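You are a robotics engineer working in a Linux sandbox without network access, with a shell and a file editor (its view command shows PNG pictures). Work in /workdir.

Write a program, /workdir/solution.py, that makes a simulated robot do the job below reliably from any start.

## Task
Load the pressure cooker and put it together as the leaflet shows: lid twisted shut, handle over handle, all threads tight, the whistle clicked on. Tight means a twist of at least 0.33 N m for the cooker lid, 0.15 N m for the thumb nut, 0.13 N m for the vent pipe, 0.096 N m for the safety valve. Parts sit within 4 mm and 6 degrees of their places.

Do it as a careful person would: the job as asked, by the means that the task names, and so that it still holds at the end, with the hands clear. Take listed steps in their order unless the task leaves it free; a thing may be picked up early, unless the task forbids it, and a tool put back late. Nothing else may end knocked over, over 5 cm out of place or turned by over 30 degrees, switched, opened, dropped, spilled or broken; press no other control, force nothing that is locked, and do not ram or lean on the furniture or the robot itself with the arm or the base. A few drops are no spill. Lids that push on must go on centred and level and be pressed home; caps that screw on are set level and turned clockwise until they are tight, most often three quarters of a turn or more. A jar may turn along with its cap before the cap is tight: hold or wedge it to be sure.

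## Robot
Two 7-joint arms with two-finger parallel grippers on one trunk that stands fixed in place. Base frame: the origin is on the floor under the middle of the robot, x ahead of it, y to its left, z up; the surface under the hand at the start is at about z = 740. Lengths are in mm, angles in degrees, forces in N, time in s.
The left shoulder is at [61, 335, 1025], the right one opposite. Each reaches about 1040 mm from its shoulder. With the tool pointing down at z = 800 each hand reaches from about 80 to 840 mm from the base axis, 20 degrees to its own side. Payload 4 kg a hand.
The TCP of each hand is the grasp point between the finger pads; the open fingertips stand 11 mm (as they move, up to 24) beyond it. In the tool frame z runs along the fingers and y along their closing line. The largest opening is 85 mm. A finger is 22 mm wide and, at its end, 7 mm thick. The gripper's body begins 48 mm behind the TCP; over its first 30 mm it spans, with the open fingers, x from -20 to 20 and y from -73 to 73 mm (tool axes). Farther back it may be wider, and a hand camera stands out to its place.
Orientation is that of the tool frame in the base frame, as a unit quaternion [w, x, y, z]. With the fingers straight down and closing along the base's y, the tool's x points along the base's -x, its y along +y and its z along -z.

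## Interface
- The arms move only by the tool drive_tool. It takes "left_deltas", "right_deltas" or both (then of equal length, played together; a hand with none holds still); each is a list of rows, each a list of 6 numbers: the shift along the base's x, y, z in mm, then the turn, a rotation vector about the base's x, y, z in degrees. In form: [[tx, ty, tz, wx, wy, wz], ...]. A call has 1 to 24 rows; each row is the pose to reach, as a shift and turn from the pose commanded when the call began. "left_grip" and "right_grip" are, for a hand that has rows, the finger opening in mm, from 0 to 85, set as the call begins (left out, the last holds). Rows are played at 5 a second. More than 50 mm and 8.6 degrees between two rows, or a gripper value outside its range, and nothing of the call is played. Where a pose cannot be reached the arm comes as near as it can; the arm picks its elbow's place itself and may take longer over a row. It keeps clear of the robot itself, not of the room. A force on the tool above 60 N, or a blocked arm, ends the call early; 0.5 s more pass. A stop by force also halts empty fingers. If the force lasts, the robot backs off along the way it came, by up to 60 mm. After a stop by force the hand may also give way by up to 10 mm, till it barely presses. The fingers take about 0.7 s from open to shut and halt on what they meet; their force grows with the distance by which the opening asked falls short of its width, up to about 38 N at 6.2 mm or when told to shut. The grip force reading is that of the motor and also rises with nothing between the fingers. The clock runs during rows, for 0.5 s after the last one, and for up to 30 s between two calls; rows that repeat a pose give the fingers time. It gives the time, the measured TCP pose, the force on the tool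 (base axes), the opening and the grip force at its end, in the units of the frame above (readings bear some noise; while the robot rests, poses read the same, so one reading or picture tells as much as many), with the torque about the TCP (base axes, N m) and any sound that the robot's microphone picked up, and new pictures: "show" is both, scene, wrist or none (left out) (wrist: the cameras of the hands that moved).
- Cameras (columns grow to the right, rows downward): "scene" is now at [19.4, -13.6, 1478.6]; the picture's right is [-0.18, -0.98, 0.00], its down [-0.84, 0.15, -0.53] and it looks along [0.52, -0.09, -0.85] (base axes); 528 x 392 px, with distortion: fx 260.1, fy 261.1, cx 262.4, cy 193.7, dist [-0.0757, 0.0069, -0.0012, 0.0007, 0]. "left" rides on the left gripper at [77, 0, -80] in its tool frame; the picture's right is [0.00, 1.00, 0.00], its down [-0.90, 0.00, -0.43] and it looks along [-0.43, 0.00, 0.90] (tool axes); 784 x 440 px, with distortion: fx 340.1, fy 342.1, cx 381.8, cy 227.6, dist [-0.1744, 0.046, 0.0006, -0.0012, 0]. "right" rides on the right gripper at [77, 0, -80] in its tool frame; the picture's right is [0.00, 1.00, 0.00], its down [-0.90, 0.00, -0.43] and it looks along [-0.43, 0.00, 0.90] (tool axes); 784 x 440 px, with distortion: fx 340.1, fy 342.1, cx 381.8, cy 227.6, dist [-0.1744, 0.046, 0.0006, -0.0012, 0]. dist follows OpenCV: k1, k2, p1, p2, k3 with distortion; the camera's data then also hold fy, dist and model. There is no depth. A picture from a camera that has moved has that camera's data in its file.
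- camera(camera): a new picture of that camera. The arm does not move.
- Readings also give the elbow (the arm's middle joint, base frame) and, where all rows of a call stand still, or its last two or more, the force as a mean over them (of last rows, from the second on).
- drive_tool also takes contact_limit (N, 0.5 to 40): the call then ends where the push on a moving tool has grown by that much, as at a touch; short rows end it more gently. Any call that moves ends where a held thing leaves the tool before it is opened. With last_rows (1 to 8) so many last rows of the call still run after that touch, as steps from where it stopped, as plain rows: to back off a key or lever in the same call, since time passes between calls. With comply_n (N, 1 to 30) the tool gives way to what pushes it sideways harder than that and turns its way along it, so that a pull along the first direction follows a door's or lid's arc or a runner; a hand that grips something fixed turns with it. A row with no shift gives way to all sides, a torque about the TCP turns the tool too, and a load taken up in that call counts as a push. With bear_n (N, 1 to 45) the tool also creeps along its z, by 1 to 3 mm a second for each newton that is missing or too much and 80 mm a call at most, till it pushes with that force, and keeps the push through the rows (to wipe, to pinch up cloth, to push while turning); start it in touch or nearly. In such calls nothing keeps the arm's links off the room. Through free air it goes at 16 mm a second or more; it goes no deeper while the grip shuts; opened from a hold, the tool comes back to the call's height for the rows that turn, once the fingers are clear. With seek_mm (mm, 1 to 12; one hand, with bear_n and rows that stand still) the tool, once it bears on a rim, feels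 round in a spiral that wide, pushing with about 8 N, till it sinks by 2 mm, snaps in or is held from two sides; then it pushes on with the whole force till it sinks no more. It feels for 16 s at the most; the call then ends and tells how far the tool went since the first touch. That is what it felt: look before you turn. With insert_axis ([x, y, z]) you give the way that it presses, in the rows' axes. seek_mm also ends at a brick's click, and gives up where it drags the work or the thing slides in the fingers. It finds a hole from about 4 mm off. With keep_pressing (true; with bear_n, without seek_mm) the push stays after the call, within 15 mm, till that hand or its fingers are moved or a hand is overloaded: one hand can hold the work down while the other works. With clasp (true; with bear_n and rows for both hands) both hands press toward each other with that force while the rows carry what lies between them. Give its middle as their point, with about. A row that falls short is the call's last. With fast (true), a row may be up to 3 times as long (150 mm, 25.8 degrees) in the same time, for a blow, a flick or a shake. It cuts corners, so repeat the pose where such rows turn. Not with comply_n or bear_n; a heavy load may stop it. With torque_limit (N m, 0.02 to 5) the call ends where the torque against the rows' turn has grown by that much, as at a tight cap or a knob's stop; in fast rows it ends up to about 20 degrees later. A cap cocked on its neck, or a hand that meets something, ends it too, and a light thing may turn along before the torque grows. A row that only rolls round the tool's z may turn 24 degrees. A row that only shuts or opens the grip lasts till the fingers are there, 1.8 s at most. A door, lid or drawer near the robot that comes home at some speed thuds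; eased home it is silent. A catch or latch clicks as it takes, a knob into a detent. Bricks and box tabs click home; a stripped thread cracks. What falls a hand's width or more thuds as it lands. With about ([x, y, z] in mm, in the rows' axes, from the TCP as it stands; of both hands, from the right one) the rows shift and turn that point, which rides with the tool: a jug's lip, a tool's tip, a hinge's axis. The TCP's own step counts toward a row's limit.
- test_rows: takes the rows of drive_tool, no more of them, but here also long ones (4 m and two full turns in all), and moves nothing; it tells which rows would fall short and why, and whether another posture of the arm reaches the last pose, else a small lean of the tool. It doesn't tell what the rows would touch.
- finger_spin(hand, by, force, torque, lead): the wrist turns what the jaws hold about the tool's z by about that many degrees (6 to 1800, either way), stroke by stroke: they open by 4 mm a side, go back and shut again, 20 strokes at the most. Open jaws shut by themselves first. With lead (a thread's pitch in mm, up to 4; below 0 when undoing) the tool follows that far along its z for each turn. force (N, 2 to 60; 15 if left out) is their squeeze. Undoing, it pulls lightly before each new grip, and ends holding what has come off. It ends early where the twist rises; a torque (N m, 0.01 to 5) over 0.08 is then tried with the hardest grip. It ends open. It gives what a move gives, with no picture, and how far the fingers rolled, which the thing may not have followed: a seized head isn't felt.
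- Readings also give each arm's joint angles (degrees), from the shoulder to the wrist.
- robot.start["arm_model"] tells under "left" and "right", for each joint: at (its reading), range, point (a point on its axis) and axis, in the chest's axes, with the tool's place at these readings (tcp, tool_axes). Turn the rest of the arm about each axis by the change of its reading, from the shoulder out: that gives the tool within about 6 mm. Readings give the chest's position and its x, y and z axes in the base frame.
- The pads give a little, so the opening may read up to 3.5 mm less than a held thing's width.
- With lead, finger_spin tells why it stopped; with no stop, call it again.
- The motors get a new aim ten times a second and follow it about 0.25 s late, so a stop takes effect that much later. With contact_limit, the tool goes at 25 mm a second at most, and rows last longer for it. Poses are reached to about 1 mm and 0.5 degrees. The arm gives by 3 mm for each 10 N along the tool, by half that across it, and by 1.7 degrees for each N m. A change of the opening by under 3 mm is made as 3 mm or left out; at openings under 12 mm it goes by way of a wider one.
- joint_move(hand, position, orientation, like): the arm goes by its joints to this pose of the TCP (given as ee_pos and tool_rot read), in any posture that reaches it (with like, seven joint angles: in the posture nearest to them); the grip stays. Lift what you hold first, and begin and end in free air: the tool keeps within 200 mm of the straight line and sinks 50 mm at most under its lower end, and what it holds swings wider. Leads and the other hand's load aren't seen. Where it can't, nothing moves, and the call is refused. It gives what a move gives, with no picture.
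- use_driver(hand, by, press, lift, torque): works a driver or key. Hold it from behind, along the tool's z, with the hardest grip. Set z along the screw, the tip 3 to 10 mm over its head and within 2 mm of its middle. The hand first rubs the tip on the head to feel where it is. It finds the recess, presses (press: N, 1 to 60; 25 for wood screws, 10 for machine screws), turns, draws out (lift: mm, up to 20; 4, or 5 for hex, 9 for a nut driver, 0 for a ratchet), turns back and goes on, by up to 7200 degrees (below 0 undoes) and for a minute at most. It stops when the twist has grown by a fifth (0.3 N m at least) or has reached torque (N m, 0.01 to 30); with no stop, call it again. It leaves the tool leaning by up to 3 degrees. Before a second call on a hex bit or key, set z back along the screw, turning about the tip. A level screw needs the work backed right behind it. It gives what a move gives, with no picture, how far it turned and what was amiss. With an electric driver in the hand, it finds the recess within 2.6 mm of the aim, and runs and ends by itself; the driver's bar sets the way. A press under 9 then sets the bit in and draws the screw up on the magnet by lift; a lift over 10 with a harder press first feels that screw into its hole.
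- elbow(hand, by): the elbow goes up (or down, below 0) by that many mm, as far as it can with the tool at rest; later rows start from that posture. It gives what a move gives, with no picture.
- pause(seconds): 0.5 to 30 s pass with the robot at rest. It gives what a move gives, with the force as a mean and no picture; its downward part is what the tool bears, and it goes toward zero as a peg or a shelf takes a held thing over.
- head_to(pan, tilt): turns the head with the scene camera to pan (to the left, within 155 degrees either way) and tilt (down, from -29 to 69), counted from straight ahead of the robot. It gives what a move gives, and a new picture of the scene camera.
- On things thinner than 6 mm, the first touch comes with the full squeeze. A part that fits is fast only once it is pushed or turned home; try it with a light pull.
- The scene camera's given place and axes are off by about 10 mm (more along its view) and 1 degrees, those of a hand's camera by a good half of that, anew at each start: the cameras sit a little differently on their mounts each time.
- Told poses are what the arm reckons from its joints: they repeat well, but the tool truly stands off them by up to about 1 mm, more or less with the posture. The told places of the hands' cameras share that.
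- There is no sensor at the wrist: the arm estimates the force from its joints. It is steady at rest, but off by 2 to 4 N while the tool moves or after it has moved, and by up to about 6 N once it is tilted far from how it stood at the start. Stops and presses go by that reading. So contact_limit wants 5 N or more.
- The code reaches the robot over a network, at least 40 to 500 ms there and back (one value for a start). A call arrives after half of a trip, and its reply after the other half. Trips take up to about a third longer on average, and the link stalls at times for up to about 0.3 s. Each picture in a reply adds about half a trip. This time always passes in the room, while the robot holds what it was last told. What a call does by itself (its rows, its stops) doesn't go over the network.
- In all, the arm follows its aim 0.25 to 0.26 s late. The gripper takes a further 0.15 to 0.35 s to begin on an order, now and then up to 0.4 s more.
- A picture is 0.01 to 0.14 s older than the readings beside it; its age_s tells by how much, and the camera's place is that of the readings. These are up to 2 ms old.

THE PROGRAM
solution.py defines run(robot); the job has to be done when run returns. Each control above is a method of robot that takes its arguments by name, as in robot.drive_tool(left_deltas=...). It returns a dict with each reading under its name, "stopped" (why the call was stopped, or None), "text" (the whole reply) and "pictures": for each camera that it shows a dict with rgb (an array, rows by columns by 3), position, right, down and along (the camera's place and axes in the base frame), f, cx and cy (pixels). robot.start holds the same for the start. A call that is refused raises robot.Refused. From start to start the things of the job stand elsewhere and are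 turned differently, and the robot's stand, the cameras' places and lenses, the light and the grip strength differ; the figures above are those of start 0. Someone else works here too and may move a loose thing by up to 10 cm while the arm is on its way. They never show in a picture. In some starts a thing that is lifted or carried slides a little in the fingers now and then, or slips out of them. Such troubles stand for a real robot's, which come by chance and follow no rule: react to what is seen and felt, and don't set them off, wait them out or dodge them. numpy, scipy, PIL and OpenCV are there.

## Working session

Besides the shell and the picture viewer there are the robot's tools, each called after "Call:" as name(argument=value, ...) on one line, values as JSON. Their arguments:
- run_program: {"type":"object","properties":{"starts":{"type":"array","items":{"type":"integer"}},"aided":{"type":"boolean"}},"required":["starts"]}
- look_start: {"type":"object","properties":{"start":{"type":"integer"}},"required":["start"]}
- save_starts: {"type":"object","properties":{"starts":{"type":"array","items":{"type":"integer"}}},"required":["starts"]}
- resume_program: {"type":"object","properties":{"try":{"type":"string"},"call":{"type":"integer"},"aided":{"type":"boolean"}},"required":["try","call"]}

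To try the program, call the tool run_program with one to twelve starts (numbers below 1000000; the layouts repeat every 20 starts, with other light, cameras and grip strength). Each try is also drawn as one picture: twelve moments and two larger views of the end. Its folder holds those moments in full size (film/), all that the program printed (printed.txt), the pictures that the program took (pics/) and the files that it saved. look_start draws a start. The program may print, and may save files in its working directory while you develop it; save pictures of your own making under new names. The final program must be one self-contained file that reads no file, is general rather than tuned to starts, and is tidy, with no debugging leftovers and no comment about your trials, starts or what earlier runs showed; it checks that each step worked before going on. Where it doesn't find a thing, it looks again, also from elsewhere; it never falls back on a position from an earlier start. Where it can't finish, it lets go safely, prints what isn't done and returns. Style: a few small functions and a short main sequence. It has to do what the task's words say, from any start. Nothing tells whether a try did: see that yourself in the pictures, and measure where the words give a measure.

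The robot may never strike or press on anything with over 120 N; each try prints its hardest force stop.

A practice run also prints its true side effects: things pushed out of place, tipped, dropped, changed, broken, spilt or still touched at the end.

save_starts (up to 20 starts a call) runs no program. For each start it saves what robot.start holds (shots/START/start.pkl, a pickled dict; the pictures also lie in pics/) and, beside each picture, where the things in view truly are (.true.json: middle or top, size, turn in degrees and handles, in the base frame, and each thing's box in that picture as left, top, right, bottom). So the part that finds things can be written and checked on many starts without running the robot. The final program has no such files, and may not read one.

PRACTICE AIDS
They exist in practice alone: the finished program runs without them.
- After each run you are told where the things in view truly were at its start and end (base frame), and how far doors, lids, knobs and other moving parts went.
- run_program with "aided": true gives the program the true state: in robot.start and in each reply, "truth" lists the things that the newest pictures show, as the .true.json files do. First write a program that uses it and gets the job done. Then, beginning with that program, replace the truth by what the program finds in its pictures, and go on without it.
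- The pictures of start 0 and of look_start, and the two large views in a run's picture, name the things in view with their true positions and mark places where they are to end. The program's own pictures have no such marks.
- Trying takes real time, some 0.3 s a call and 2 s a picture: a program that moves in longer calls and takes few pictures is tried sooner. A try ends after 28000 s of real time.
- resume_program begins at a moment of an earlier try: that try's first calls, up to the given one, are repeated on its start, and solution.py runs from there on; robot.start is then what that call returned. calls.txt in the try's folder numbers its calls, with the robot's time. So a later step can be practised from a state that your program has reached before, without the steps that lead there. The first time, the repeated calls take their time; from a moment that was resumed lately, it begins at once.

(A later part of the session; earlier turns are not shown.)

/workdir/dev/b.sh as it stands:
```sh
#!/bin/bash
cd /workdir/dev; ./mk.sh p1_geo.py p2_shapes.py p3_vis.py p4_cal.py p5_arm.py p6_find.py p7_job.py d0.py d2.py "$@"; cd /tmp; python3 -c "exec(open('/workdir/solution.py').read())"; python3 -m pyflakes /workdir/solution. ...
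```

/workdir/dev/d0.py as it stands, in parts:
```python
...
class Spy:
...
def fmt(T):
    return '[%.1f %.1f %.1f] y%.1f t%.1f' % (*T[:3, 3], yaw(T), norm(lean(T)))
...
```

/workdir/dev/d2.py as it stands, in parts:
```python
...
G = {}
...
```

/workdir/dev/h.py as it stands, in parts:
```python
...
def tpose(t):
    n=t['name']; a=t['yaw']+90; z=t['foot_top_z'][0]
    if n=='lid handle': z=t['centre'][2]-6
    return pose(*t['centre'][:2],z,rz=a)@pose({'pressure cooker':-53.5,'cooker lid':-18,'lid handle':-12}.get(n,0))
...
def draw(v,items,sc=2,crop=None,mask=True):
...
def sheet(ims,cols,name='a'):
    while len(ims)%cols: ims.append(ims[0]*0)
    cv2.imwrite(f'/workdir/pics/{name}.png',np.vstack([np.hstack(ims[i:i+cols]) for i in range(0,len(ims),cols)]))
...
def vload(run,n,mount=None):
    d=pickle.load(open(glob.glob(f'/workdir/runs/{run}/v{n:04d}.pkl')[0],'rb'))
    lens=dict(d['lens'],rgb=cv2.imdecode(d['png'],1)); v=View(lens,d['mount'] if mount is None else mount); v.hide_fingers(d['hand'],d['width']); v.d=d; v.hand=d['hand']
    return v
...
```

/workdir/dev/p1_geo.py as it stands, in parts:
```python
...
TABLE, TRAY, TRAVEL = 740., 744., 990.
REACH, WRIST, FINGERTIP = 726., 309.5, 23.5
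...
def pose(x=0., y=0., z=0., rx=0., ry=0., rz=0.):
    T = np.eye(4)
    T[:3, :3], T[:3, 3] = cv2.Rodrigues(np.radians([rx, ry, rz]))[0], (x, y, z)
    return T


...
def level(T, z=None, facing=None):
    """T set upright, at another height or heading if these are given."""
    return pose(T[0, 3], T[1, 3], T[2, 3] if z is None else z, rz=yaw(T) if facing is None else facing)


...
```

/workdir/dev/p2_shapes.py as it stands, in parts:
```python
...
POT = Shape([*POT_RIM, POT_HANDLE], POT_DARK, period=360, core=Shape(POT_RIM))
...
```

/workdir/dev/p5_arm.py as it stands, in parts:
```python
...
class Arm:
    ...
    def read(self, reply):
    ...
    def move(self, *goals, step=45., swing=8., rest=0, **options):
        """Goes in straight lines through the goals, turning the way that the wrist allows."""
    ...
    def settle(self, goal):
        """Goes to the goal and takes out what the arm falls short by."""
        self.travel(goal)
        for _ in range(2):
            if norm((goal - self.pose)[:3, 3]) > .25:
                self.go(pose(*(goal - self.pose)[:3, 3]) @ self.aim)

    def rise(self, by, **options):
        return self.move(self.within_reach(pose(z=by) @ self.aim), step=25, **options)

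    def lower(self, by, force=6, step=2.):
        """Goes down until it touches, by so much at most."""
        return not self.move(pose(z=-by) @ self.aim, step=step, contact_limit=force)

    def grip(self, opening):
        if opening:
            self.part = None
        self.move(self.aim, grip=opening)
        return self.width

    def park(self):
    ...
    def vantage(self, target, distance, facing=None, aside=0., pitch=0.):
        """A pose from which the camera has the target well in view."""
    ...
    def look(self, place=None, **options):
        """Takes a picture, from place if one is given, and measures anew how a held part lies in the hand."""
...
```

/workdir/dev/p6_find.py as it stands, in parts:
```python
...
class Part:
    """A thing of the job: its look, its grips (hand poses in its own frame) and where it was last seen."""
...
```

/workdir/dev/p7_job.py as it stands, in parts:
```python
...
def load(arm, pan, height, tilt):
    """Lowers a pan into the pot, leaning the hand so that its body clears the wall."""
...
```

```bash
cd /workdir; cat runs/022_start0/dev.txt | cut -c1-200 | head -150; cat dev/lay2.py; ls runs/022_start0 | head -20; ls shots | head -30
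```

```text
cal left [-3.9 -0.1  3.4] [0.12, -0.32, 0.1] [412.1 -90.2 740.0] y2.0 t0.0 err [ 0.5 -0.3  0. ] 0.0
cal right [-0.1 -4.  -3.2] [-0.54, 0.12, -0.68] [412.6 -90.2 740.0] y2.1 t0.0 err [ 1.  -0.4  0. ] 0.1
== trivet #34 t72
  measure [36, 38] [354.4 -303.4 744.0] y-1.4 t0.0 err [ 1.4 -0.4  0. ] -0.4 met 1.00 0.93
  picked #43 w 3.6 held [-0.0 53.5 -29.3] y-135.0 t0.0 yaw 133 j7 -46
  #46 held [-1.3 52.9 -30.9] y-133.4 t0.5 | [396.9 -135.1 908.3] y81.4 t0.7 err [0.9 0.9 0.3] 0.4
  track [46] [413.0 -90.0 740.0] y1.7 t0.0 err [ 1.5 -0.1  0. ] -0.3 met 1.00
  #48 held [-0.5 53.0 -30.6] y-133.9 t0.4 | [411.3 -88.5 880.3] y80.9 t0.7 err [ 0.3  0.5 -1.7] -0.1 tt1
  track [46, 48] [412.9 -90.1 740.0] y1.6 t0.0 err [ 1.3 -0.2  0. ] -0.4 met 1.00 0.95
  lower #54 False [413.7 -91.9 759.4] y80.8 t20.8 [-0.5  2.4  2.4]
  track [59] [412.5 -90.2 740.0] y1.9 t0.0 err [ 0.9 -0.3  0. ] -0.1 met 1.00
  inspect [0.3 -1.1 0.3] y-11.5 t1.8 | [412.8 -91.2 744.4] y-9.6 t1.8 err [ 0.8 -0.2  0.4] 0.4
== dal pan #59 t116
  measure [61, 63] [513.3 -334.7 744.0] y0.0 t0.0 err [ 1.3 -0.7  0. ] met 1.00 0.98
  picked #68 w 4.3 held [0.0 53.5 -53.9] y-180.0 t0.0 yaw -180 j7 -2
  #71 held [-1.2 53.5 -52.7] y-179.4 t0.4 | [397.7 -136.6 910.8] y35.5 t0.8 err [1.7 0.4 0.8] tt1
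  track [71] [412.6 -90.0 740.0] y1.8 t0.0 err [ 1.1 -0.1  0. ] -0.2 met 1.00
  #73 held [-1.6 53.3 -52.8] y-179.2 t0.4 | [412.9 -89.9 879.2] y35.7 t0.5 err [1.9 1.1 1.2] tt1
  track [71, 73] [412.8 -90.0 740.0] y1.7 t0.0 err [ 1.2 -0.2  0. ] -0.3 met 1.00 0.97
  lower #79 True [414.2 -91.4 766.9] y35.6 t12.5 [ 1.  -0.7  0.7]
  track [87] [412.5 -90.3 740.0] y1.9 t0.0 err [ 0.9 -0.5  0. ] -0.1 met 1.00
  inspect [1.8 -2.0 -0.5] y0.0 t0.8 | [414.3 -92.3 755.5] y1.9 t0.8 err [ 1.3 -0.3 -0.5]
== rice pan #87 t162
  measure [89, 91] [355.8 -462.0 744.0] y0.0 t0.0 err [ 0.8 -1.   0. ] met 0.96 0.79
  picked #96 w 4.0 held [0.0 53.5 -54.0] y-165.0 t0.0 yaw 165 j7 4
  #99 held [-1.0 53.2 -55.4] y-164.9 t1.3 | [398.8 -138.8 907.2] y49.9 t1.8 err [ 0.8  0.2 -0.8] tt2
  track [99] [412.7 -90.1 740.0] y1.7 t0.0 err [ 1.2 -0.2  0. ] -0.3 met 1.00
  #101 held [-1.1 53.4 -55.0] y-164.9 t1.4 | [413.8 -91.4 879.1] y49.7 t0.8 err [ 0.8  0.6 -0.9] tt1
  track [99, 101] [412.7 -90.1 740.0] y1.7 t0.0 err [ 1.2 -0.2  0. ] -0.3 met 1.00 0.97
  lower #107 False [414.2 -90.9 794.3] y49.9 t2.3 [-1.3  0.2  1.3]
  track [112] [412.1 -90.4 740.0] y1.9 t0.0 err [ 0.6 -0.5  0. ] -0.1 met 1.00
  inspect [2.4 -2.5 -1.3] y0.0 t0.5 | [414.6 -92.7 792.8] y1.9 t0.5 err [ 0.6  0.3 -1.2]
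== cover #113 t205
  spot 115 cover 15 None
  spot 115 cover 140 None
  measure [119, 121] [354.4 150.6 744.0] y0.0 t0.0 err [0.4 0.6 0. ] met 0.91 0.89
  !pick #127: the cover was not gripped
  locate 130 [411.8 -89.8 740.0] y2.0 t0.0 err [0.2 0.1 0. ] 0.0 met 0.98
  spot 132 cover 15 None
  spot 132 cover 140 None
  measure [136, 138] [384.1 155.7 744.0] y0.0 t0.0 err [ 0.1 -0.3  0. ] met 0.92 0.86
  picked #143 w 22.0 held [0.0 0.0 -36.4] y-150.0 t0.0 yaw 150 j7 -6
  #146 held [-0.2 -0.3 -35.7] y-150.0 t0.3 | [365.8 -79.9 910.8] y-20.4 t0.4 err [-0.2  0.1  0.8]
  track [146] [411.7 -89.8 740.0] y1.9 t0.0 err [0.2 0.1 0. ] -0.1 met 0.98
  #148 held [-0.3 -0.4 -35.7] y-150.0 t0.3 | [414.5 -91.4 880.1] y-20.6 t0.5 err [0.5 0.6 1.1]
  track [146, 148] [411.7 -89.8 740.0] y2.0 t0.0 err [0.2 0.  0. ] -0.0 met 0.97 0.99
  lower #152 True [414.2 -91.6 832.7] y-20.6 t0.3 [-2.4  0.   0.2]
  track [156] [411.9 -90.1 740.0] y2.0 t0.0 err [ 0.4 -0.2  0. ] -0.0 met 0.98
  inspect [2.3 -2.4 1.9] y0.0 t0.7 | [414.3 -92.4 834.0] y2.0 t0.7 err [ 0.3 -0.4  2. ]
== gasket #157 t276
  measure [159, 161] [513.2 -334.5 752.0] y0.1 t0.0 err [ 1.2 -0.5  0. ] met 0.98 0.80
  picked #166 w 8.8 held [0.0 82.6 -23.5] y135.0 t0.0 yaw -135 j7 23
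  #169 held [-0.4 82.7 -21.4] y135.2 t0.2 | [397.3 -137.6 910.3] y-9.4 t0.4 err [1.3 0.4 1.3]
  track [169] [412.3 -90.0 740.0] y2.0 t0.0 err [ 0.8 -0.1  0. ] -0.0 met 0.82
  #171 held [-0.4 82.8 -21.6] y135.2 t0.2 | [412.9 -90.1 878.4] y-9.4 t0.4 err [0.9 0.9 1.4]
  track [169, 171] [412.8 -90.4 740.1] y2.0 t0.0 err [ 1.3 -0.5  0.1] -0.0 met 0.75 0.60
  lower #175 True [412.4 -89.5 872.5] y-9.9 t0.4 [ 0.1 -0.9  1.1]
  track [179] [412.1 -89.5 740.1] y1.7 t0.0 err [0.5 0.3 0.1] -0.3 met 0.87
  inspect [-0.1 0.5 1.1] y0.0 t0.3 | [412.0 -89.0 866.2] y1.7 t0.3 err [1.  0.  1.2]
== lid #180 t311
  locate 182 [411.7 -89.2 740.1] y1.7 t0.0 err [0.2 0.6 0.1] -0.3 met 0.71
  measure [184, 186] [498.3 292.8 744.0] y-86.2 t0.0 err [ 0.6  0.8 -0. ] -0.2 met 0.85 0.84
  picked #191 w 28.8 held [0.0 -0.0 -52.6] y135.0 t0.0 yaw 139 j7 29
  #195 held [0.2 0.2 -52.5] y135.0 t0.7 | [410.8 -88.5 882.9] y47.2 t0.6 err [0.1 0.6 0.9] 0.2
  handle check [1.6 0.1 0. ] 0.90625
  lower #199 True [411.6 -89.4 858.1] y47.6 t0.1 [-2.2  0.8 -2.5]
  locate 203 [411.6 -89.6 856.8] y47.5 t0.0 err [ 0.6  0.8 -1.2] -0.5 met 0.80
twist 47.8650184038151 [-2.9  7.9 19.8] [-0.41, 0.22, 0.09] 0.7064491516718766
  locate 211 [413.6 -88.5 856.7] y0.1 t0.0 err [ 0.6  0.5 -0.3] 0.1 met 0.77
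shut [('pressure cooker', -91.0), ('cooker lid', -90.0), ('cooker pans tray', -91.0)]
== handle #211 t372
  measure [213, 215] [629.4 112.6 750.3] y-166.0 t8.4 err [-0.2 -0.3 -0.7] -0.0 tt8 met 0.96 0.89
  picked #220 w 28.1 held [-8.2 0.6 -26.5] y0.0 t8.4 yaw -167 j7 -36
  #224 held [-9.9 0.3 -25.4] y0.5 t7.8 | [512.9 -90.6 927.2] y0.1 t8.1 err [0.9 0.4 0.2] 0.1 tt8
  track [224] [413.2 -88.5 856.7] y0.1 t0.0 err [ 0.2  0.5 -0.3] 0.1 met 0.66
  #226 held [-10.6 -0.0 -23.3] y-0.0 t2.2 | [514.8 -89.9 912.0] y-0.2 t1.6 err [-0.2  0.1  2. ] -0.2 tt1
  track [224, 226] [413.3 -88.5 856.7] y0.1 t0.0 err [ 0.3  0.5 -0.3] 0.1 met 0.66 0.70
  lower #230 True [519.9 -89.8 911.3] y-0.1 t1.0 [-2.8 -0.3  1.7]
  slip (0, 0) gap 24.2 [-2.8 -0.3  1.7] [ 2.3 -1.1 24.2]
  lower #235 True [517.0 -88.2 890.8] y-0.2 t2.0 [-4.3 -0.8  1.2]
  slip (0.8, 0) gap 3.6 [-4.3 -0.8  1.2] [-0.4  0.1  3.6]
  track [239] [413.2 -88.1 856.7] y0.2 t0.0 err [ 0.2  0.9 -0.3] 0.2 met 0.77
  track [241] [413.5 -88.1 856.7] y0.2 t0.0 err [ 0.5  0.9 -0.3] 0.2 met 0.78
  track [243] [413.0 -88.1 856.7] y0.1 t0.0 err [ 0.   0.9 -0.3] 0.1 met 0.80
  inspect [-0.2 0.3 -0.9] y-1.9 t4.4 | [516.8 -87.6 886.3] y-1.7 t4.4 err [-0.2  0.4 -1.7] -1.7
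== thumb nut #243 t423
  spot 245 thumb nut 15 None
  spot 245 thumb nut 140 None
  spot 249 thumb nut 15 None
  spot 249 thumb nut 140 None
  spot 253 thumb nut 15 None
  spot 253 thumb nut 140 None
  spot 255 thumb nut 340 None
  spot 257 thumb nut 340 None
  spot 259 thumb nut 340 None
  spot 261 thumb nut 340 None
  spot 263 thumb nut 340 None
  !locate #263: the thumb nut is not to be seen
  !pick #263: the thumb nut is not to be seen
  locate 266 [413.0 -88.0 856.7] y0.2 t0.0 err [ 0.   1.  -0.3] 0.2 met 0.77
  spot 268 thumb nut 340 None
  spot 270 thumb nut 340 None
  spot 272 thumb nut 340 None
  spot 274 thumb nut 340 None
  spot 276 thumb nut 340 None
  !locate #276: the thumb nut is not to be seen
  !pick #276: the thumb nut is not to be seen
  locate 279 [413.2 -87.9 856.7] y0.1 t0.0 err [ 0.2  1.1 -0.3] 0.1 met 0.75
  spot 281 thumb nut 340 None
  spot 283 thumb nut 340 None
  spot 285 thumb nut 340 None
  spot 287 thumb nut 340 None
  spot 289 thumb nut 340 None
  !locate #289: the thumb nut is not to be seen
  !pick #289: the thumb nut is not to be seen
  locate 292 [413.2 -87.8 856.7] y0.1 t0.0 err [ 0.2  1.2 -0.3] 0.1 met 0.77
  spot 294 thumb nut 340 None
  spot 296 thumb nut 340 None
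  spot 298 thumb nut 340 None
  spot 300 thumb nut 340 None
  spot 302 thumb nut 340 None
  !locate #302: the thumb nut is not to be seen
  !pick #302: the thumb nut is not to be seen
clock 553.1
import json,glob,numpy as np
for s in range(20):
    T={}
    for f in sorted(glob.glob(f'/workdir/shots/{s}/pics/*.true.json')):
        for t in json.load(open(f))['things']: T.setdefault(t['name'],t)
    c=lambda n: np.array(T[n]['centre'][:2]) if n in T else np.full(2,np.nan)
    u=lambda a: np.array([np.cos(np.radians(a)),np.sin(np.radians(a))])
    a=T['pressure cooker']['yaw']+90; P=c('pressure cooker')-53.5*u(a)
    L,R=np.array([61,335]),np.array([61,-335]); d=lambda p,q:np.linalg.norm(p-q)
    h=T['lid handle']; ty=T['gasket']['yaw']
    print(s,'pot',P.round().astype(int),round(a),'R %d Lstud %d'%(d(P,R),d(P+104*u(a),L)),'mid',((c('ring trivet')+c('pan cover'))/2).round(),'gap %.0f'%d(c('ring trivet'),c('pan cover')),
      'hgrip %.0f yaw %d'%(d(c('lid handle')-37*u(h['yaw']+90),L),h['yaw']+90),'lid',T['cooker lid']['yaw']+90,'tray',ty,'triv',(T['ring trivet']['yaw']-ty+45)%90-45,'gask',(T['gasket']['yaw']-ty+45)%90-45,'dal %.0f'%d(c('dal pan'),R),'vent %.0f'%d(c('vent pipe'),R))
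print(set(T))
for n,t in T.items():
    if 'leaf' in n or 'card' in n or 'sheet' in n: print(t)
calls.txt
dev.txt
film
film.png
log.txt
pics
printed.txt
solution.py
v0006.pkl
v0008.pkl
v0010.pkl
v0012.pkl
v0014.pkl
v0016.pkl
v0018.pkl
v0022.pkl
v0024.pkl
v0026.pkl
v0028.pkl
v0030.pkl
0
1
10
11
12
13
14
15
16
17
18
19
2
3
4
5
6
7
8
9
```

View /workdir/start0/pics/000_scene.png

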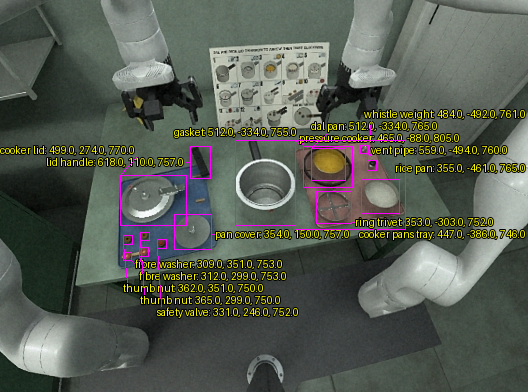

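```bash
cd /workdir/dev; python3 lay2.py | cut -c1-220; python3 - <<'E'
import json,glob,numpy as np
for s in range(20):
    T={}
    for f in sorted(glob.glob(f'/workdir/shots/{s}/pics/*.true.json')):
        for t in json.load(open(f))['things']: T.setdefault(t['name'],t)
    h=T['lid handle']; v=T['safety valve']
    print(s,'H',h['centre'],h['yaw'],h['tilt'],h['foot_top_z'],h['size'],'V',v['centre'],v['tilt'],v['foot_top_z'], [ (k,T[k]['centre'],T[k]['yaw'],T[k]['size']) for k in T if 'tray' in k and 'pans' not in k])
E
```

```text
0 pot [412 -90] 2 R 427 Lstud 619 mid [354. -76.] gap 453 hgrip 631 yaw 194 lid -86.0 tray -91.0 triv 0.0 gask 0.0 dal 451 vent 523
1 pot [539 -18] -1 R 573 Lstud 681 mid [488.  16.] gap 436 hgrip 561 yaw -3 lid 267.0 tray -91.0 triv 0.0 gask 0.0 dal 596 vent 638
2 pot [432   4] 15 R 502 Lstud 561 mid [358.  18.] gap 465 hgrip 593 yaw 178 lid -85.0 tray -94.0 triv 0.0 gask 0.0 dal 453 vent 491
3 pot [556 -54] 0 R 569 Lstud 714 mid [496. -82.] gap 457 hgrip 591 yaw 1 lid -89.0 tray -92.0 triv 0.0 gask 0.0 dal 598 vent 666
4 pot [447  92] -12 R 575 Lstud 554 mid [390.  56.] gap 467 hgrip 456 yaw 0 lid 270.0 tray -91.0 triv 0.0 gask 0.0 dal 502 vent 534
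5 pot [430   4] 0 R 501 Lstud 577 mid [344.  -2.] gap 447 hgrip 433 yaw -3 lid 267.0 tray -91.0 triv 0.0 gask 0.0 dal 443 vent 491
6 pot [453  81] -7 R 571 Lstud 562 mid [399. 112.] gap 483 hgrip 448 yaw -6 lid 264.0 tray -91.0 triv 0.0 gask 0.0 dal 530 vent 548
7 pot [510 -74] -4 R 518 Lstud 691 mid [437. -91.] gap 442 hgrip 736 yaw 173 lid 265.0 tray -87.0 triv 0.0 gask 0.0 dal 535 vent 612
8 pot [531  20] -15 R 589 Lstud 665 mid [436.   8.] gap 461 hgrip 508 yaw 0 lid 270.0 tray -91.0 triv 0.0 gask 0.0 dal 541 vent 588
9 pot [536 107] -8 R 649 Lstud 626 mid [500. 113.] gap 432 hgrip 562 yaw 2 lid -88.0 tray -89.0 triv 0.0 gask 0.0 dal 631 vent 651
10 pot [579 139] 4 R 702 Lstud 649 mid [502. 118.] gap 452 hgrip 554 yaw -4 lid 266.0 tray -95.0 triv 0.0 gask 0.0 dal 626 vent 634
11 pot [ 535 -117] -3 R 521 Lstud 736 mid [450. -96.] gap 523 hgrip 617 yaw -2 lid -88.0 tray -87.0 triv 0.0 gask 0.0 dal 550 vent 638
12 pot [612   5] 18 R 647 Lstud 714 mid [545.  30.] gap 471 hgrip 640 yaw 7 lid 268.0 tray -89.0 triv 0.0 gask 0.0 dal 647 vent 695
13 pot [470  20] -10 R 542 Lstud 610 mid [438.  48.] gap 501 hgrip 501 yaw 2 lid -88.0 tray -86.0 triv 0.0 gask 0.0 dal 549 vent 600
14 pot [614 100] -11 R 704 Lstud 703 mid [542. 101.] gap 442 hgrip 600 yaw -1 lid 269.0 tray -91.0 triv 0.0 gask 0.0 dal 664 vent 687
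15 pot [540  25] 10 R 599 Lstud 651 mid [437.  12.] gap 467 hgrip 509 yaw -2 lid 268.0 tray -85.0 triv 0.0 gask 0.0 dal 547 vent 606
16 pot [504  17] -14 R 565 Lstud 643 mid [460.  16.] gap 459 hgrip 686 yaw 195 lid -84.0 tray -90.0 triv 0.0 gask 0.0 dal 559 vent 605
17 pot [457   2] -7 R 519 Lstud 607 mid [392.   3.] gap 438 hgrip 478 yaw 2 lid -88.0 tray -91.0 triv 0.0 gask 0.0 dal 493 vent 538
18 pot [472 -20] 13 R 517 Lstud 610 mid [451.   6.] gap 467 hgrip 579 yaw 7 lid -82.0 tray -91.0 triv 0.0 gask 0.0 dal 536 vent 584
19 pot [433 -29] 14 R 481 Lstud 581 mid [341. -12.] gap 503 hgrip 539 yaw 192 lid 270.0 tray -82.0 triv 0.0 gask 0.0 dal 457 vent 531
{'cooker pans tray', 'rice pan', 'gasket', 'vent pipe', 'dal pan', 'ring trivet', 'cooker lid', 'lid handle', 'pan cover', 'safety valve', 'thumb nut', 'pressure cooker', 'whistle weight', 'fibre washer'}
0 H [618.0, 110.0, 757.0] 104.0 8 [740.0, 775.0] [28.0, 152.0, 13.0] V [331.0, 246.0, 752.0] 0 [744.0, 761.0] []
1 H [640.0, 189.0, 758.0] -93.0 0 [752.0, 765.0] [28.0, 152.0, 13.0] V [476.0, 331.0, 752.0] 0 [744.0, 761.0] []
2 H [603.0, 206.0, 758.0] 88.0 0 [752.0, 765.0] [28.0, 152.0, 13.0] V [312.0, 356.0, 752.0] 0 [744.0, 761.0] []
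3 H [644.0, 110.0, 758.0] -89.0 0 [752.0, 765.0] [28.0, 152.0, 13.0] V [438.0, 226.0, 752.0] 0 [744.0, 761.0] []
4 H [546.0, 252.0, 758.0] -90.0 0 [752.0, 765.0] [28.0, 152.0, 13.0] V [341.0, 379.0, 752.0] 0 [744.0, 761.0] [('cooker lid tray', [486.0, 372.0, 746.0], -90.0, [300.0, 320.0, 12.0])]
5 H [501.0, 175.0, 758.0] -93.0 0 [752.0, 765.0] [28.0, 152.0, 13.0] V [302.0, 328.0, 752.0] 0 [744.0, 761.0] [('cooker lid tray', [447.0, 298.0, 746.0], -93.0, [300.0, 320.0, 12.0])]
6 H [545.0, 301.0, 758.0] -96.0 0 [752.0, 765.0] [28.0, 152.0, 13.0] V [425.0, 436.0, 752.0] 0 [744.0, 761.0] []
7 H [705.0, 59.0, 756.0] 83.0 7 [740.0, 772.0] [28.0, 152.0, 13.0] V [469.0, 229.0, 752.0] 0 [744.0, 761.0] []
8 H [587.0, 199.0, 758.0] -90.0 0 [752.0, 765.0] [28.0, 152.0, 13.0] V [455.0, 323.0, 752.0] 0 [744.0, 761.0] []
9 H [658.0, 295.0, 758.0] -88.0 0 [752.0, 765.0] [28.0, 152.0, 13.0] V [502.0, 424.0, 752.0] 0 [744.0, 761.0] []
10 H [651.0, 297.0, 758.0] -94.0 0 [752.0, 765.0] [28.0, 152.0, 13.0] V [538.0, 426.0, 752.0] 0 [744.0, 761.0] []
11 H [671.0, 105.0, 758.0] -92.0 0 [752.0, 765.0] [28.0, 152.0, 13.0] V [466.0, 255.0, 752.0] 0 [744.0, 761.0] []
12 H [726.0, 220.0, 758.0] -83.0 0 [752.0, 765.0] [28.0, 152.0, 13.0] V [587.0, 351.0, 752.0] 0 [744.0, 761.0] []
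13 H [594.0, 265.0, 758.0] -88.0 0 [752.0, 765.0] [28.0, 152.0, 13.0] V [431.0, 387.0, 752.0] 0 [744.0, 761.0] [('cooker lid tray', [530.0, 383.0, 746.0], -88.0, [300.0, 320.0, 12.0])]
14 H [696.0, 281.0, 758.0] -91.0 0 [752.0, 765.0] [28.0, 152.0, 13.0] V [526.0, 403.0, 752.0] 0 [744.0, 761.0] []
15 H [589.0, 201.0, 758.0] -92.0 0 [752.0, 765.0] [28.0, 152.0, 13.0] V [464.0, 341.0, 752.0] 0 [744.0, 761.0] [('cooker lid tray', [533.0, 323.0, 746.0], -92.0, [300.0, 320.0, 12.0])]
16 H [703.0, 222.0, 758.0] 105.0 0 [752.0, 765.0] [28.0, 152.0, 13.0] V [440.0, 339.0, 752.0] 0 [744.0, 761.0] [('cooker lid tray', [551.0, 337.0, 746.0], -84.0, [300.0, 320.0, 12.0])]
17 H [553.0, 190.0, 758.0] -88.0 0 [752.0, 765.0] [28.0, 152.0, 13.0] V [406.0, 329.0, 752.0] 0 [744.0, 761.0] [('cooker lid tray', [488.0, 307.0, 746.0], -88.0, [300.0, 320.0, 12.0])]
18 H [653.0, 176.0, 746.0] -83.0 0 [740.0, 753.0] [28.0, 152.0, 13.0] V [377.0, 310.0, 748.0] 0 [740.0, 757.0] []
19 H [545.0, 188.0, 758.0] 102.0 0 [752.0, 765.0] [28.0, 152.0, 13.0] V [316.0, 326.0, 752.0] 0 [744.0, 761.0] []
```

```bash
cd /workdir; for s in 5 13 18; do echo "--- $s"; sed -n '/== handle/,$p' runs/022_start$s/dev.txt | cut -c1-180 | head -24; done
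```

```text
--- 5
== handle #187 t290
  measure [189, 191] [488.4 177.0 752.0] y-2.7 t0.0 err [-0.6  1.4  0. ] 0.3 met 0.94 0.78
  picked #196 w 28.1 held [12.0 -0.0 -25.1] y-180.0 t0.0 yaw 176 j7 -20
  #199 held [9.5 -0.3 -23.0] y-179.6 t0.9 | [536.9 3.2 929.6] y-1.8 t0.7 err [0.9 0.8 2.6] 0.2
  !track #199: the pot is not where it was
  locate 206 [432.6 6.4 856.7] y-1.2 t0.0 err [ 0.6  1.1 -0.3] -0.2 met 0.79
  measure [208, 210] [485.2 176.2 752.0] y-3.8 t0.0 err [0.1 1.3 0. ] 0.2 met 0.95 0.85
  picked #215 w 28.1 held [12.0 0.0 -25.6] y-180.0 t0.0 yaw 177 j7 -20
  #218 held [10.1 -0.3 -23.1] y180.0 t0.7 | [538.8 4.6 941.5] y-0.8 t0.8 err [1.8 0.4 2.5] 0.2
  !track #218: the pot is not where it was
  locate 225 [432.5 6.4 856.7] y-1.1 t0.0 err [ 0.5  1.  -0.3] -0.1 met 0.80
  measure [227, 229] [483.7 176.4 752.0] y-3.3 t0.0 err [-0.3  0.7  0. ] -0.3 met 0.95 0.81
  picked #234 w 28.1 held [12.0 0.0 -25.7] y-180.0 t0.0 yaw 177 j7 -20
  #237 held [10.5 -0.4 -23.1] y-179.9 t0.7 | [537.2 5.2 941.9] y-1.3 t0.7 err [0.2 0.  2.9] -0.3
  !track #237: the pot is not where it was
  locate 244 [432.2 6.4 856.7] y-1.2 t0.0 err [ 0.2  1.1 -0.3] -0.2 met 0.80
  measure [246, 248] [482.3 177.3 752.0] y-3.1 t0.0 err [-0.7  1.6  0. ] -0.1 met 0.95 0.88
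  picked #253 w 28.1 held [12.0 0.0 -26.2] y180.0 t0.0 yaw 176 j7 -19
  #256 held [10.9 -0.2 -24.1] y179.8 t1.0 | [535.7 5.3 940.8] y-1.6 t1.0 err [ 0.6 -0.1  2.8] 0.4
  !track #256: the pot is not where it was
clock 413.8
--- 13
== handle #207 t335
  measure [209, 211] [581.2 264.0 752.0] y1.5 t0.0 err [-0.8 -0.5  0. ] -0.5 met 0.95 0.78
  picked #216 w 28.0 held [12.0 -0.0 -25.0] y-180.0 t0.0 yaw -179 j7 -7
  #219 held [10.5 0.3 -22.9] y179.9 t0.9 | [572.7 -3.4 927.5] y-12.0 t0.6 err [ 0.4 -0.9  1.5] 0.0
  !track #219: the pot is not where it was
  locate 226 [472.0 21.2 856.7] y-10.9 t0.0 err [-0.3 -1.3 -0.3] 0.1 met 0.76
  measure [228, 230] [579.2 259.7 753.9] y0.8 t3.4 err [ 0.2 -1.1  1.9] -0.2 met 1.00 1.00
  picked #235 w 28.0 held [12.0 1.5 -26.2] y-180.0 t3.4 yaw -179 j7 -8
  #238 held [10.6 0.8 -25.3] y179.9 t2.9 | [574.6 1.4 939.1] y-11.0 t3.0 err [ 1.3 -0.9  3.1] -0.0
  !track #238: the pot is not where it was
  locate 245 [472.0 21.0 856.7] y-10.9 t0.0 err [-0.3 -1.4 -0.3] 0.1 met 0.77
  measure [247, 249] [577.3 259.4 753.9] y0.6 t3.3 err [ 0.3 -1.4  1.9] -0.4 met 1.00 0.99
  picked #254 w 28.0 held [12.0 1.4 -25.9] y-180.0 t3.3 yaw -179 j7 -8
  #257 held [11.2 0.7 -25.6] y179.9 t2.8 | [573.4 1.4 939.7] y-10.9 t2.8 err [ 0.2 -0.9  2.7] 0.1
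  !track #257: the pot is not where it was
  locate 264 [472.1 21.0 856.7] y-10.9 t0.0 err [-0.2 -1.4 -0.3] 0.1 met 0.78
  measure [266, 268] [576.6 258.9 754.0] y0.6 t3.1 err [ 0.6 -0.9  2. ] -0.4 met 1.00 1.00
  picked #273 w 28.0 held [12.0 1.4 -26.3] y-180.0 t3.1 yaw -179 j7 -8
  #276 held [10.8 0.7 -25.4] y179.7 t2.7 | [575.1 2.0 939.9] y-10.9 t2.9 err [ 1.9 -1.2  2.9] 0.1
  !track #276: the pot is not where it was
clock 469.0
--- 18
== handle #190 t303
  measure [192, 194] [642.6 174.6 742.6] y7.4 t3.5 err [1.5 0.1 2.6] 0.4 met 0.95 0.95
  !pick #200: the handle was not gripped
  locate 203 [473.6 -17.2 856.7] y11.4 t0.0 err [ 1.3  0.2 -0.3] 0.4 met 0.78
  measure [205, 207] [643.2 176.0 744.0] y7.7 t0.0 err [2.1 0.4 4. ] 0.7 met 0.65 0.59
  !pick #213: the handle was not gripped
  locate 216 [473.4 -17.0 856.7] y11.5 t0.0 err [ 1.1  0.5 -0.3] 0.5 met 0.77
  measure [218, 220] [643.2 175.3 744.0] y7.5 t0.0 err [ 2.2 -0.3  4. ] 0.5 met 0.90 0.63
  !pick #226: the handle was not gripped
  locate 229 [473.7 -17.0 856.7] y11.4 t0.0 err [ 1.3  0.4 -0.3] 0.4 met 0.77
  measure [231, 233] [643.0 175.1 742.2] y7.4 t3.2 err [ 0.9 -0.4  2.2] 0.4 met 0.99 0.70
  !pick #239: the handle was not gripped
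clock 394.8
```

```bash
cd /workdir/dev; cat > /tmp/a.py <<'E'
exec(open('/workdir/dev/h.py').read())
ims=[]
for r,n in (('022_start18',192),('022_start18',194),('022_start0',213),('022_start5',189)):
    v=vload(r,n); ims.append(draw(v,[],1,mask=False))
sheet(ims,2)
E
python3 /tmp/a.py; sed -n '/^#19[5-9] /,/^#201/p' ../runs/022_start18/log.txt | grep -v 'right_\|chest\|head\|elbow' | cut -c1-200 | head -70
```

```text
#195 drive_tool {'left_deltas': ([-2.4, 5.3, -81.2, 0.0, 0.0, -0.2], 4)}
clock: 309.9
left_ee_pos: [652.7, 175.4, 769.1]
left_tool_rot: [-0.002, 0.998, 0.062, 0.0]
left_contact_force: [-1.9, 0.6, 1.9]
left_torque: [-0.1, -0.23, 0.07]
left_gripper_width: 45.2
left_grasp_force: 0.1
left_joint angles: [22.9, 57.5, 17.6, 67.6, -17.4, 57.5, -10.8]
left joints allow a turn about the tool's z of: [220.0, -190.0]
#196 drive_tool {'left_deltas': ([1.6, 2.3, 12.9, 0.0, 0.0, 0.0], 1)}
clock: 310.7
left_ee_pos: [654.8, 177.7, 782.8]
left_tool_rot: [-0.002, 0.998, 0.062, 0.001]
left_contact_force: [-1.3, -0.3, -0.5]
left_torque: [0.01, -0.28, 0.06]
left_gripper_width: 45.2
left_grasp_force: 0.1
left_joint angles: [22.7, 56.5, 17.8, 67.0, -17.0, 59.0, -10.8]
left joints allow a turn about the tool's z of: [220.0, -190.0]
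#197 drive_tool {'left_deltas': ([-0.5, -0.0, -0.8, 0.0, 0.0, 0.0], 1)}
clock: 311.5
left_ee_pos: [653.2, 177.5, 781.2]
left_tool_rot: [-0.002, 0.998, 0.062, 0.0]
left_contact_force: [-1.2, -1.2, 0.1]
left_torque: [0.27, -0.22, 0.09]
left_gripper_width: 45.2
left_grasp_force: 0.1
left_joint angles: [22.7, 56.5, 17.8, 67.3, -17.0, 58.8, -10.8]
left joints allow a turn about the tool's z of: [220.0, -190.0]
#198 drive_tool {'contact_limit': 6, 'left_deltas': ([1.1, 0.2, -13.2, 0.0, 0.0, 0.0], 4)}
clock: 312.9
left_ee_pos: [654.8, 177.1, 768.8]
left_tool_rot: [-0.002, 0.998, 0.062, 0.0]
left_contact_force: [-1.0, -0.1, 1.4]
left_torque: [0.01, -0.21, 0.05]
left_gripper_width: 45.2
left_grasp_force: 0.1
left_joint angles: [22.6, 57.7, 17.5, 67.2, -17.3, 57.6, -10.7]
left joints allow a turn about the tool's z of: [220.0, -190.0]
#199 drive_tool {'left_deltas': ([0.0, 0.0, 0.0, 0.0, 0.0, 0.0], 1), 'left_grip': 0.0}
clock: 318.5
left_ee_pos: [654.7, 179.3, 768.7]
left_tool_rot: [-0.005, 0.998, 0.065, 0.0]
left_contact_force: [-2.4, 3.1, 1.0]
left_mean force: [-1.63, 2.94, 1.53]
left_torque: [0.14, -0.61, 0.19]
left_gripper_width: 30.8
left_grasp_force: 39.7
left_joint angles: [22.7, 57.7, 17.8, 67.2, -17.1, 57.8, -11.0]
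left joints allow a turn about the tool's z of: [220.0, -190.0]
#200 drive_tool {'left_deltas': ([0.0, 0.0, 0.0, 0.0, 0.0, 0.0], 1), 'left_grip': 45.0}
clock: 320.0
left_ee_pos: [654.7, 177.3, 768.7]
left_tool_rot: [-0.001, 0.998, 0.06, 0.0]
left_contact_force: [-0.5, 0.7, 0.8]
left_mean force: [-1.24, 1.64, 0.87]
left_torque: [0.07, -0.04, 0.09]
left_gripper_width: 45.2
left_grasp_force: 0.1
left_joint angles: [22.4, 57.6, 17.3, 67.3, -17.3, 57.6, -10.4]
left joints allow a turn about the tool's z of: [220.0, -190.0]
#201 drive_tool {'left_deltas': ([0.0, 0.0, 40.0, 0.0, 0.0, 0.0], 2)}
```

View /workdir/pics/a.png

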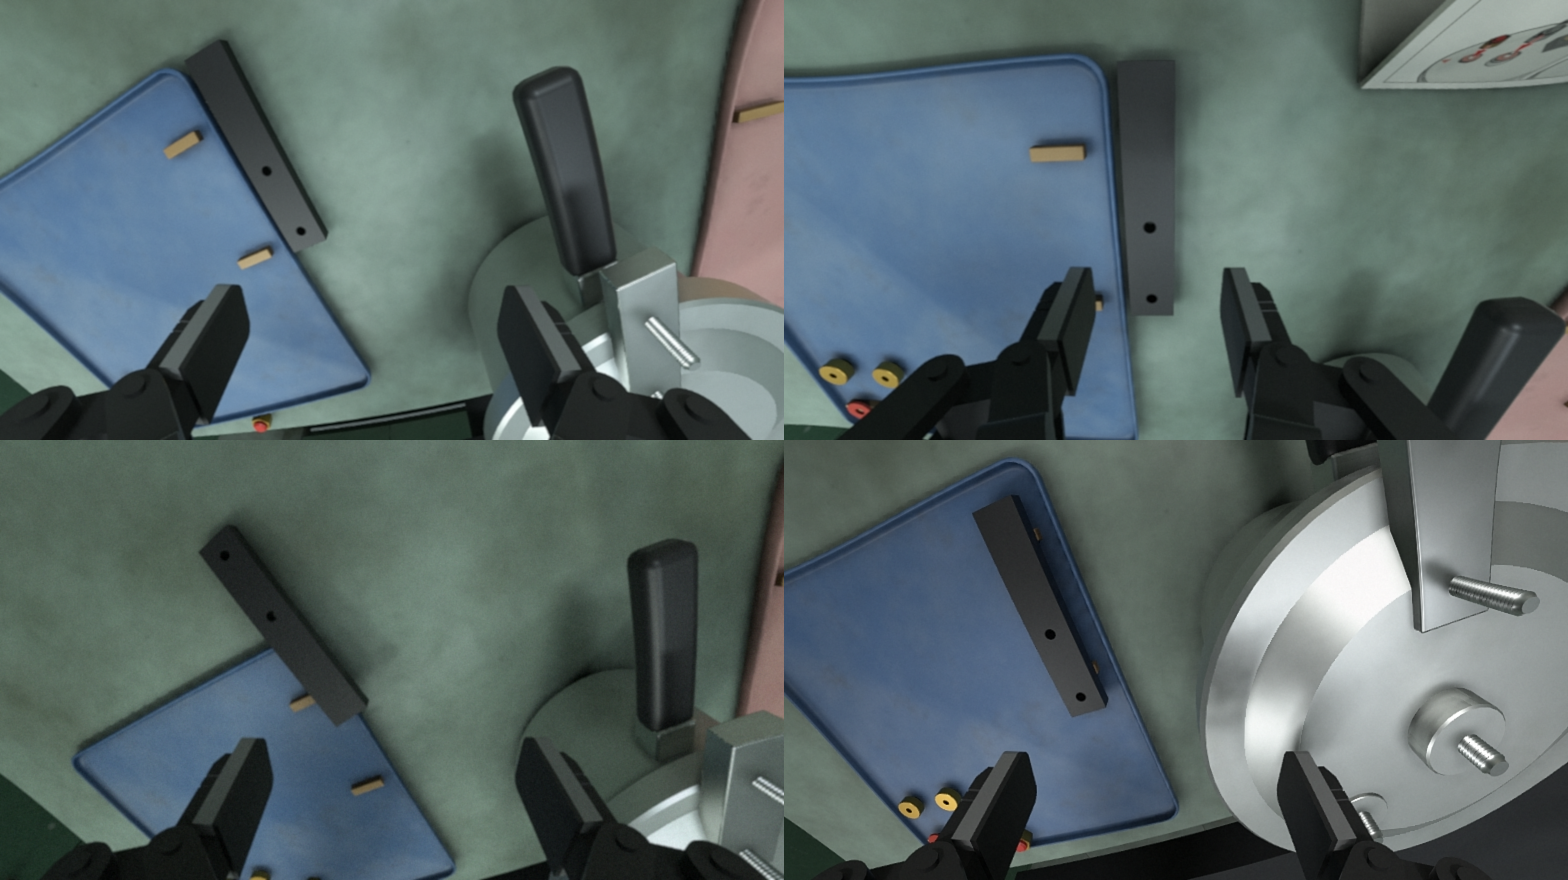

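```bash
cd /workdir/dev; cat > e7.py <<'E'

def run(robot):
    r = Spy(robot); G['r'] = r
    pot = Part('pot', POT, 30, 12, [], TABLE)
    a = Arm(r, 'left', pot, [])
    def H(truth): return tpose([t for t in truth if t['name'] == 'lid handle'][0])
    T = H(robot.start['truth']); print(fmt(T))
    a.park()
    def see(tag):
        a.look(a.vantage(T, 200)); P = H(r.truth); print(tag, fmt(P), (inv(T) @ P)[:3, 3]); return P
    T = see('start')
    for press in (1, 3):
        goal = level(T @ pose(12, 0, 12 + FINGERTIP + 8, rz=180))
        a.grip(0); a.settle(goal); a.lower(14, force=5, step=1.5)
        print('touch', fmt(a.pose), a.force)
        a.move(pose(z=-press + 1) @ a.aim); print('press', a.force)
        a.move(pose(*-20 * T[:3, 1]) @ a.aim, step=4); print('drag', fmt(a.pose), a.force)
        a.rise(40); T = see('after')
    goal = level(T @ pose(-63.7 - 12, -2, FINGERTIP + 3, rz=90))
    a.settle(pose(z=30) @ goal); a.move(goal, step=5, contact_limit=6)
    a.move(pose(*T[:3, :3] @ [45, -18, 0]) @ a.aim, step=4, contact_limit=8); print('push', fmt(a.pose), a.force)
    a.rise(40); T = see('after')
E
./b.sh e7.py
```

```text
(no output)
```

Call:
run_program(starts=[18], aided=true)

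```text
start 18: the program crashed; ended at 14 s after 8 calls; force stops 0; side effects: pc handle is still touched; picture: runs/023_start18/film.png
truly, at the start (base frame, mm): pressure cooker middle [524.0, -8.0, 805.0], turned -77.0 degrees; ring trivet middle [431.0, -227.0, 752.0], turned -91.0 degrees; dal pan middle [591.0, -257.0, 765.0], turned -91.0 degrees; rice pan middle [435.0, -385.0, 765.0], turned -91.0 degrees; pan cover middle [471.0, 238.0, 757.0], turned -82.0 degrees; gasket middle [591.0, -257.0, 755.0], turned -91.0 degrees; lid handle middle [653.0, 176.0, 746.0], turned -83.0 degrees; fibre washer middle [411.0, 434.0, 753.0], turned -82.0 degrees; fibre washer middle [418.0, 383.0, 753.0], turned -82.0 degrees; cooker lid middle [607.0, 372.0, 770.0], turned -172.0 degrees; thumb nut middle [464.0, 439.0, 750.0], turned -82.0 degrees; thumb nut middle [471.0, 387.0, 750.0], turned -82.0 degrees; vent pipe middle [639.0, -416.0, 760.0], turned -91.0 degrees; safety valve middle [377.0, 310.0, 748.0], turned 70.0 degrees; whistle weight middle [564.0, -415.0, 761.0], turned -91.0 degrees; cooker pans tray middle [526.0, -309.0, 746.0], turned -91.0 degrees
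truly, at the end (base frame, mm): pressure cooker middle [524.0, -8.0, 805.0], turned -77.0 degrees; ring trivet middle [431.0, -227.0, 752.0], turned -91.0 degrees; dal pan middle [591.0, -257.0, 765.0], turned -91.0 degrees; rice pan middle [435.0, -385.0, 765.0], turned -91.0 degrees; pan cover middle [471.0, 238.0, 757.0], turned -82.0 degrees; gasket middle [591.0, -257.0, 755.0], turned -91.0 degrees; lid handle middle [654.0, 176.0, 746.0], turned -83.0 degrees; fibre washer middle [411.0, 434.0, 753.0], turned -82.0 degrees; fibre washer middle [418.0, 383.0, 753.0], turned -82.0 degrees; cooker lid middle [607.0, 372.0, 770.0], turned -172.0 degrees; thumb nut middle [464.0, 439.0, 750.0], turned -82.0 degrees; thumb nut middle [471.0, 387.0, 750.0], turned -82.0 degrees; vent pipe middle [639.0, -416.0, 760.0], turned -91.0 degrees; safety valve middle [377.0, 310.0, 748.0], turned 70.0 degrees; whistle weight middle [564.0, -415.0, 761.0], turned -91.0 degrees; cooker lid tray middle [552.0, 332.0, 746.0], turned -82.0 degrees
[641.1 174.5 740.0] y7.0 t0.0
start [641.1 174.5 740.0] y7.0 t0.0 [0. 0. 0.]
Traceback (most recent call last):
  File "solution.py", line 1005, in run
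    a.grip(0); a.settle(goal); a.lower(14, force=5, step=1.5)
                               ~~~~~~~^^^^^^^^^^^^^^^^^^^^^^^
  File "solution.py", line 987, in lower
    r = _lower(self, *a, **k); log('  lower #%d' % G['r'].n, r, fmt(self.pose @ self.held), self.force); return r
                                                                    ~~~~~~~~~~^~~~~~~~~~~
ValueError: matmul: Input operand 1 does not have enough dimensions (has 0, gufunc core with signature (n?,k),(k,m?)->(n?,m?) requires 1)
```

```bash
cd /workdir/dev; sed -i "s/    a = Arm(r, 'left', pot, \[\])/    a = Arm(r, 'left', pot, []); a.held = np.eye(4)/" e7.py; ./b.sh e7.py
```

```text
(no output)
```

Call:
run_program(starts=[18], aided=true)

```text
start 18: the program ran to its end; ended at 45 s after 31 calls; force stops 0; side effects: none; picture: runs/024_start18/film.png
truly, at the start (base frame, mm): pressure cooker middle [524.0, -8.0, 805.0], turned -77.0 degrees; ring trivet middle [431.0, -227.0, 752.0], turned -91.0 degrees; dal pan middle [591.0, -257.0, 765.0], turned -91.0 degrees; rice pan middle [435.0, -385.0, 765.0], turned -91.0 degrees; pan cover middle [471.0, 238.0, 757.0], turned -82.0 degrees; gasket middle [591.0, -257.0, 755.0], turned -91.0 degrees; lid handle middle [653.0, 176.0, 746.0], turned -83.0 degrees; fibre washer middle [411.0, 434.0, 753.0], turned -82.0 degrees; fibre washer middle [418.0, 383.0, 753.0], turned -82.0 degrees; cooker lid middle [607.0, 372.0, 770.0], turned -172.0 degrees; thumb nut middle [464.0, 439.0, 750.0], turned -82.0 degrees; thumb nut middle [471.0, 387.0, 750.0], turned -82.0 degrees; vent pipe middle [639.0, -416.0, 760.0], turned -91.0 degrees; safety valve middle [377.0, 310.0, 748.0], turned 70.0 degrees; whistle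 weight middle [564.0, -415.0, 761.0], turned -91.0 degrees; cooker pans tray middle [526.0, -309.0, 746.0], turned -91.0 degrees
truly, at the end (base frame, mm): pressure cooker middle [524.0, -8.0, 805.0], turned -77.0 degrees; ring trivet middle [431.0, -227.0, 752.0], turned -91.0 degrees; dal pan middle [591.0, -257.0, 765.0], turned -91.0 degrees; rice pan middle [435.0, -385.0, 765.0], turned -91.0 degrees; pan cover middle [471.0, 238.0, 757.0], turned -82.0 degrees; gasket middle [591.0, -257.0, 755.0], turned -91.0 degrees; lid handle middle [701.0, 164.0, 746.0], turned -81.0 degrees; fibre washer middle [411.0, 434.0, 753.0], turned -82.0 degrees; fibre washer middle [418.0, 383.0, 753.0], turned -82.0 degrees; cooker lid middle [607.0, 372.0, 770.0], turned -172.0 degrees; thumb nut middle [464.0, 439.0, 750.0], turned -82.0 degrees; thumb nut middle [471.0, 387.0, 750.0], turned -82.0 degrees; vent pipe middle [639.0, -416.0, 760.0], turned -91.0 degrees; safety valve middle [377.0, 310.0, 748.0], turned 70.0 degrees; whistle weight middle [564.0, -415.0, 761.0], turned -91.0 degrees; cooker lid tray middle [552.0, 332.0, 746.0], turned -82.0 degrees
[641.1 174.5 740.0] y7.0 t0.0
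start [641.1 174.5 740.0] y7.0 t0.0 [0. 0. 0.]
touch [652.4 176.4 777.0] y-173.0 t0.1 [-0.1 -1.1  0.8]
press [-0.5 -1.   0.7]
drag [655.2 156.3 776.8] y-173.1 t0.2 [0.5 1.2 0.4]
after [642.1 174.5 740.0] y7.0 t0.0 [ 1.  -0.1  0. ]
touch [653.9 176.3 776.9] y-173.1 t0.3 [-0.8  0.   6.2]
press [-1.1  0.   5.7]
drag [656.7 157.2 776.9] y-173.0 t0.3 [-1.9  2.1  2.5]
after [645.1 156.7 740.0] y6.0 t0.0 [  0.8 -18.    0. ]
push [616.5 133.2 766.5] y95.9 t0.2 [-2.5  0.  -0.2]
after [689.1 162.1 740.0] y9.0 t0.0 [44.4  0.7  0. ]
```

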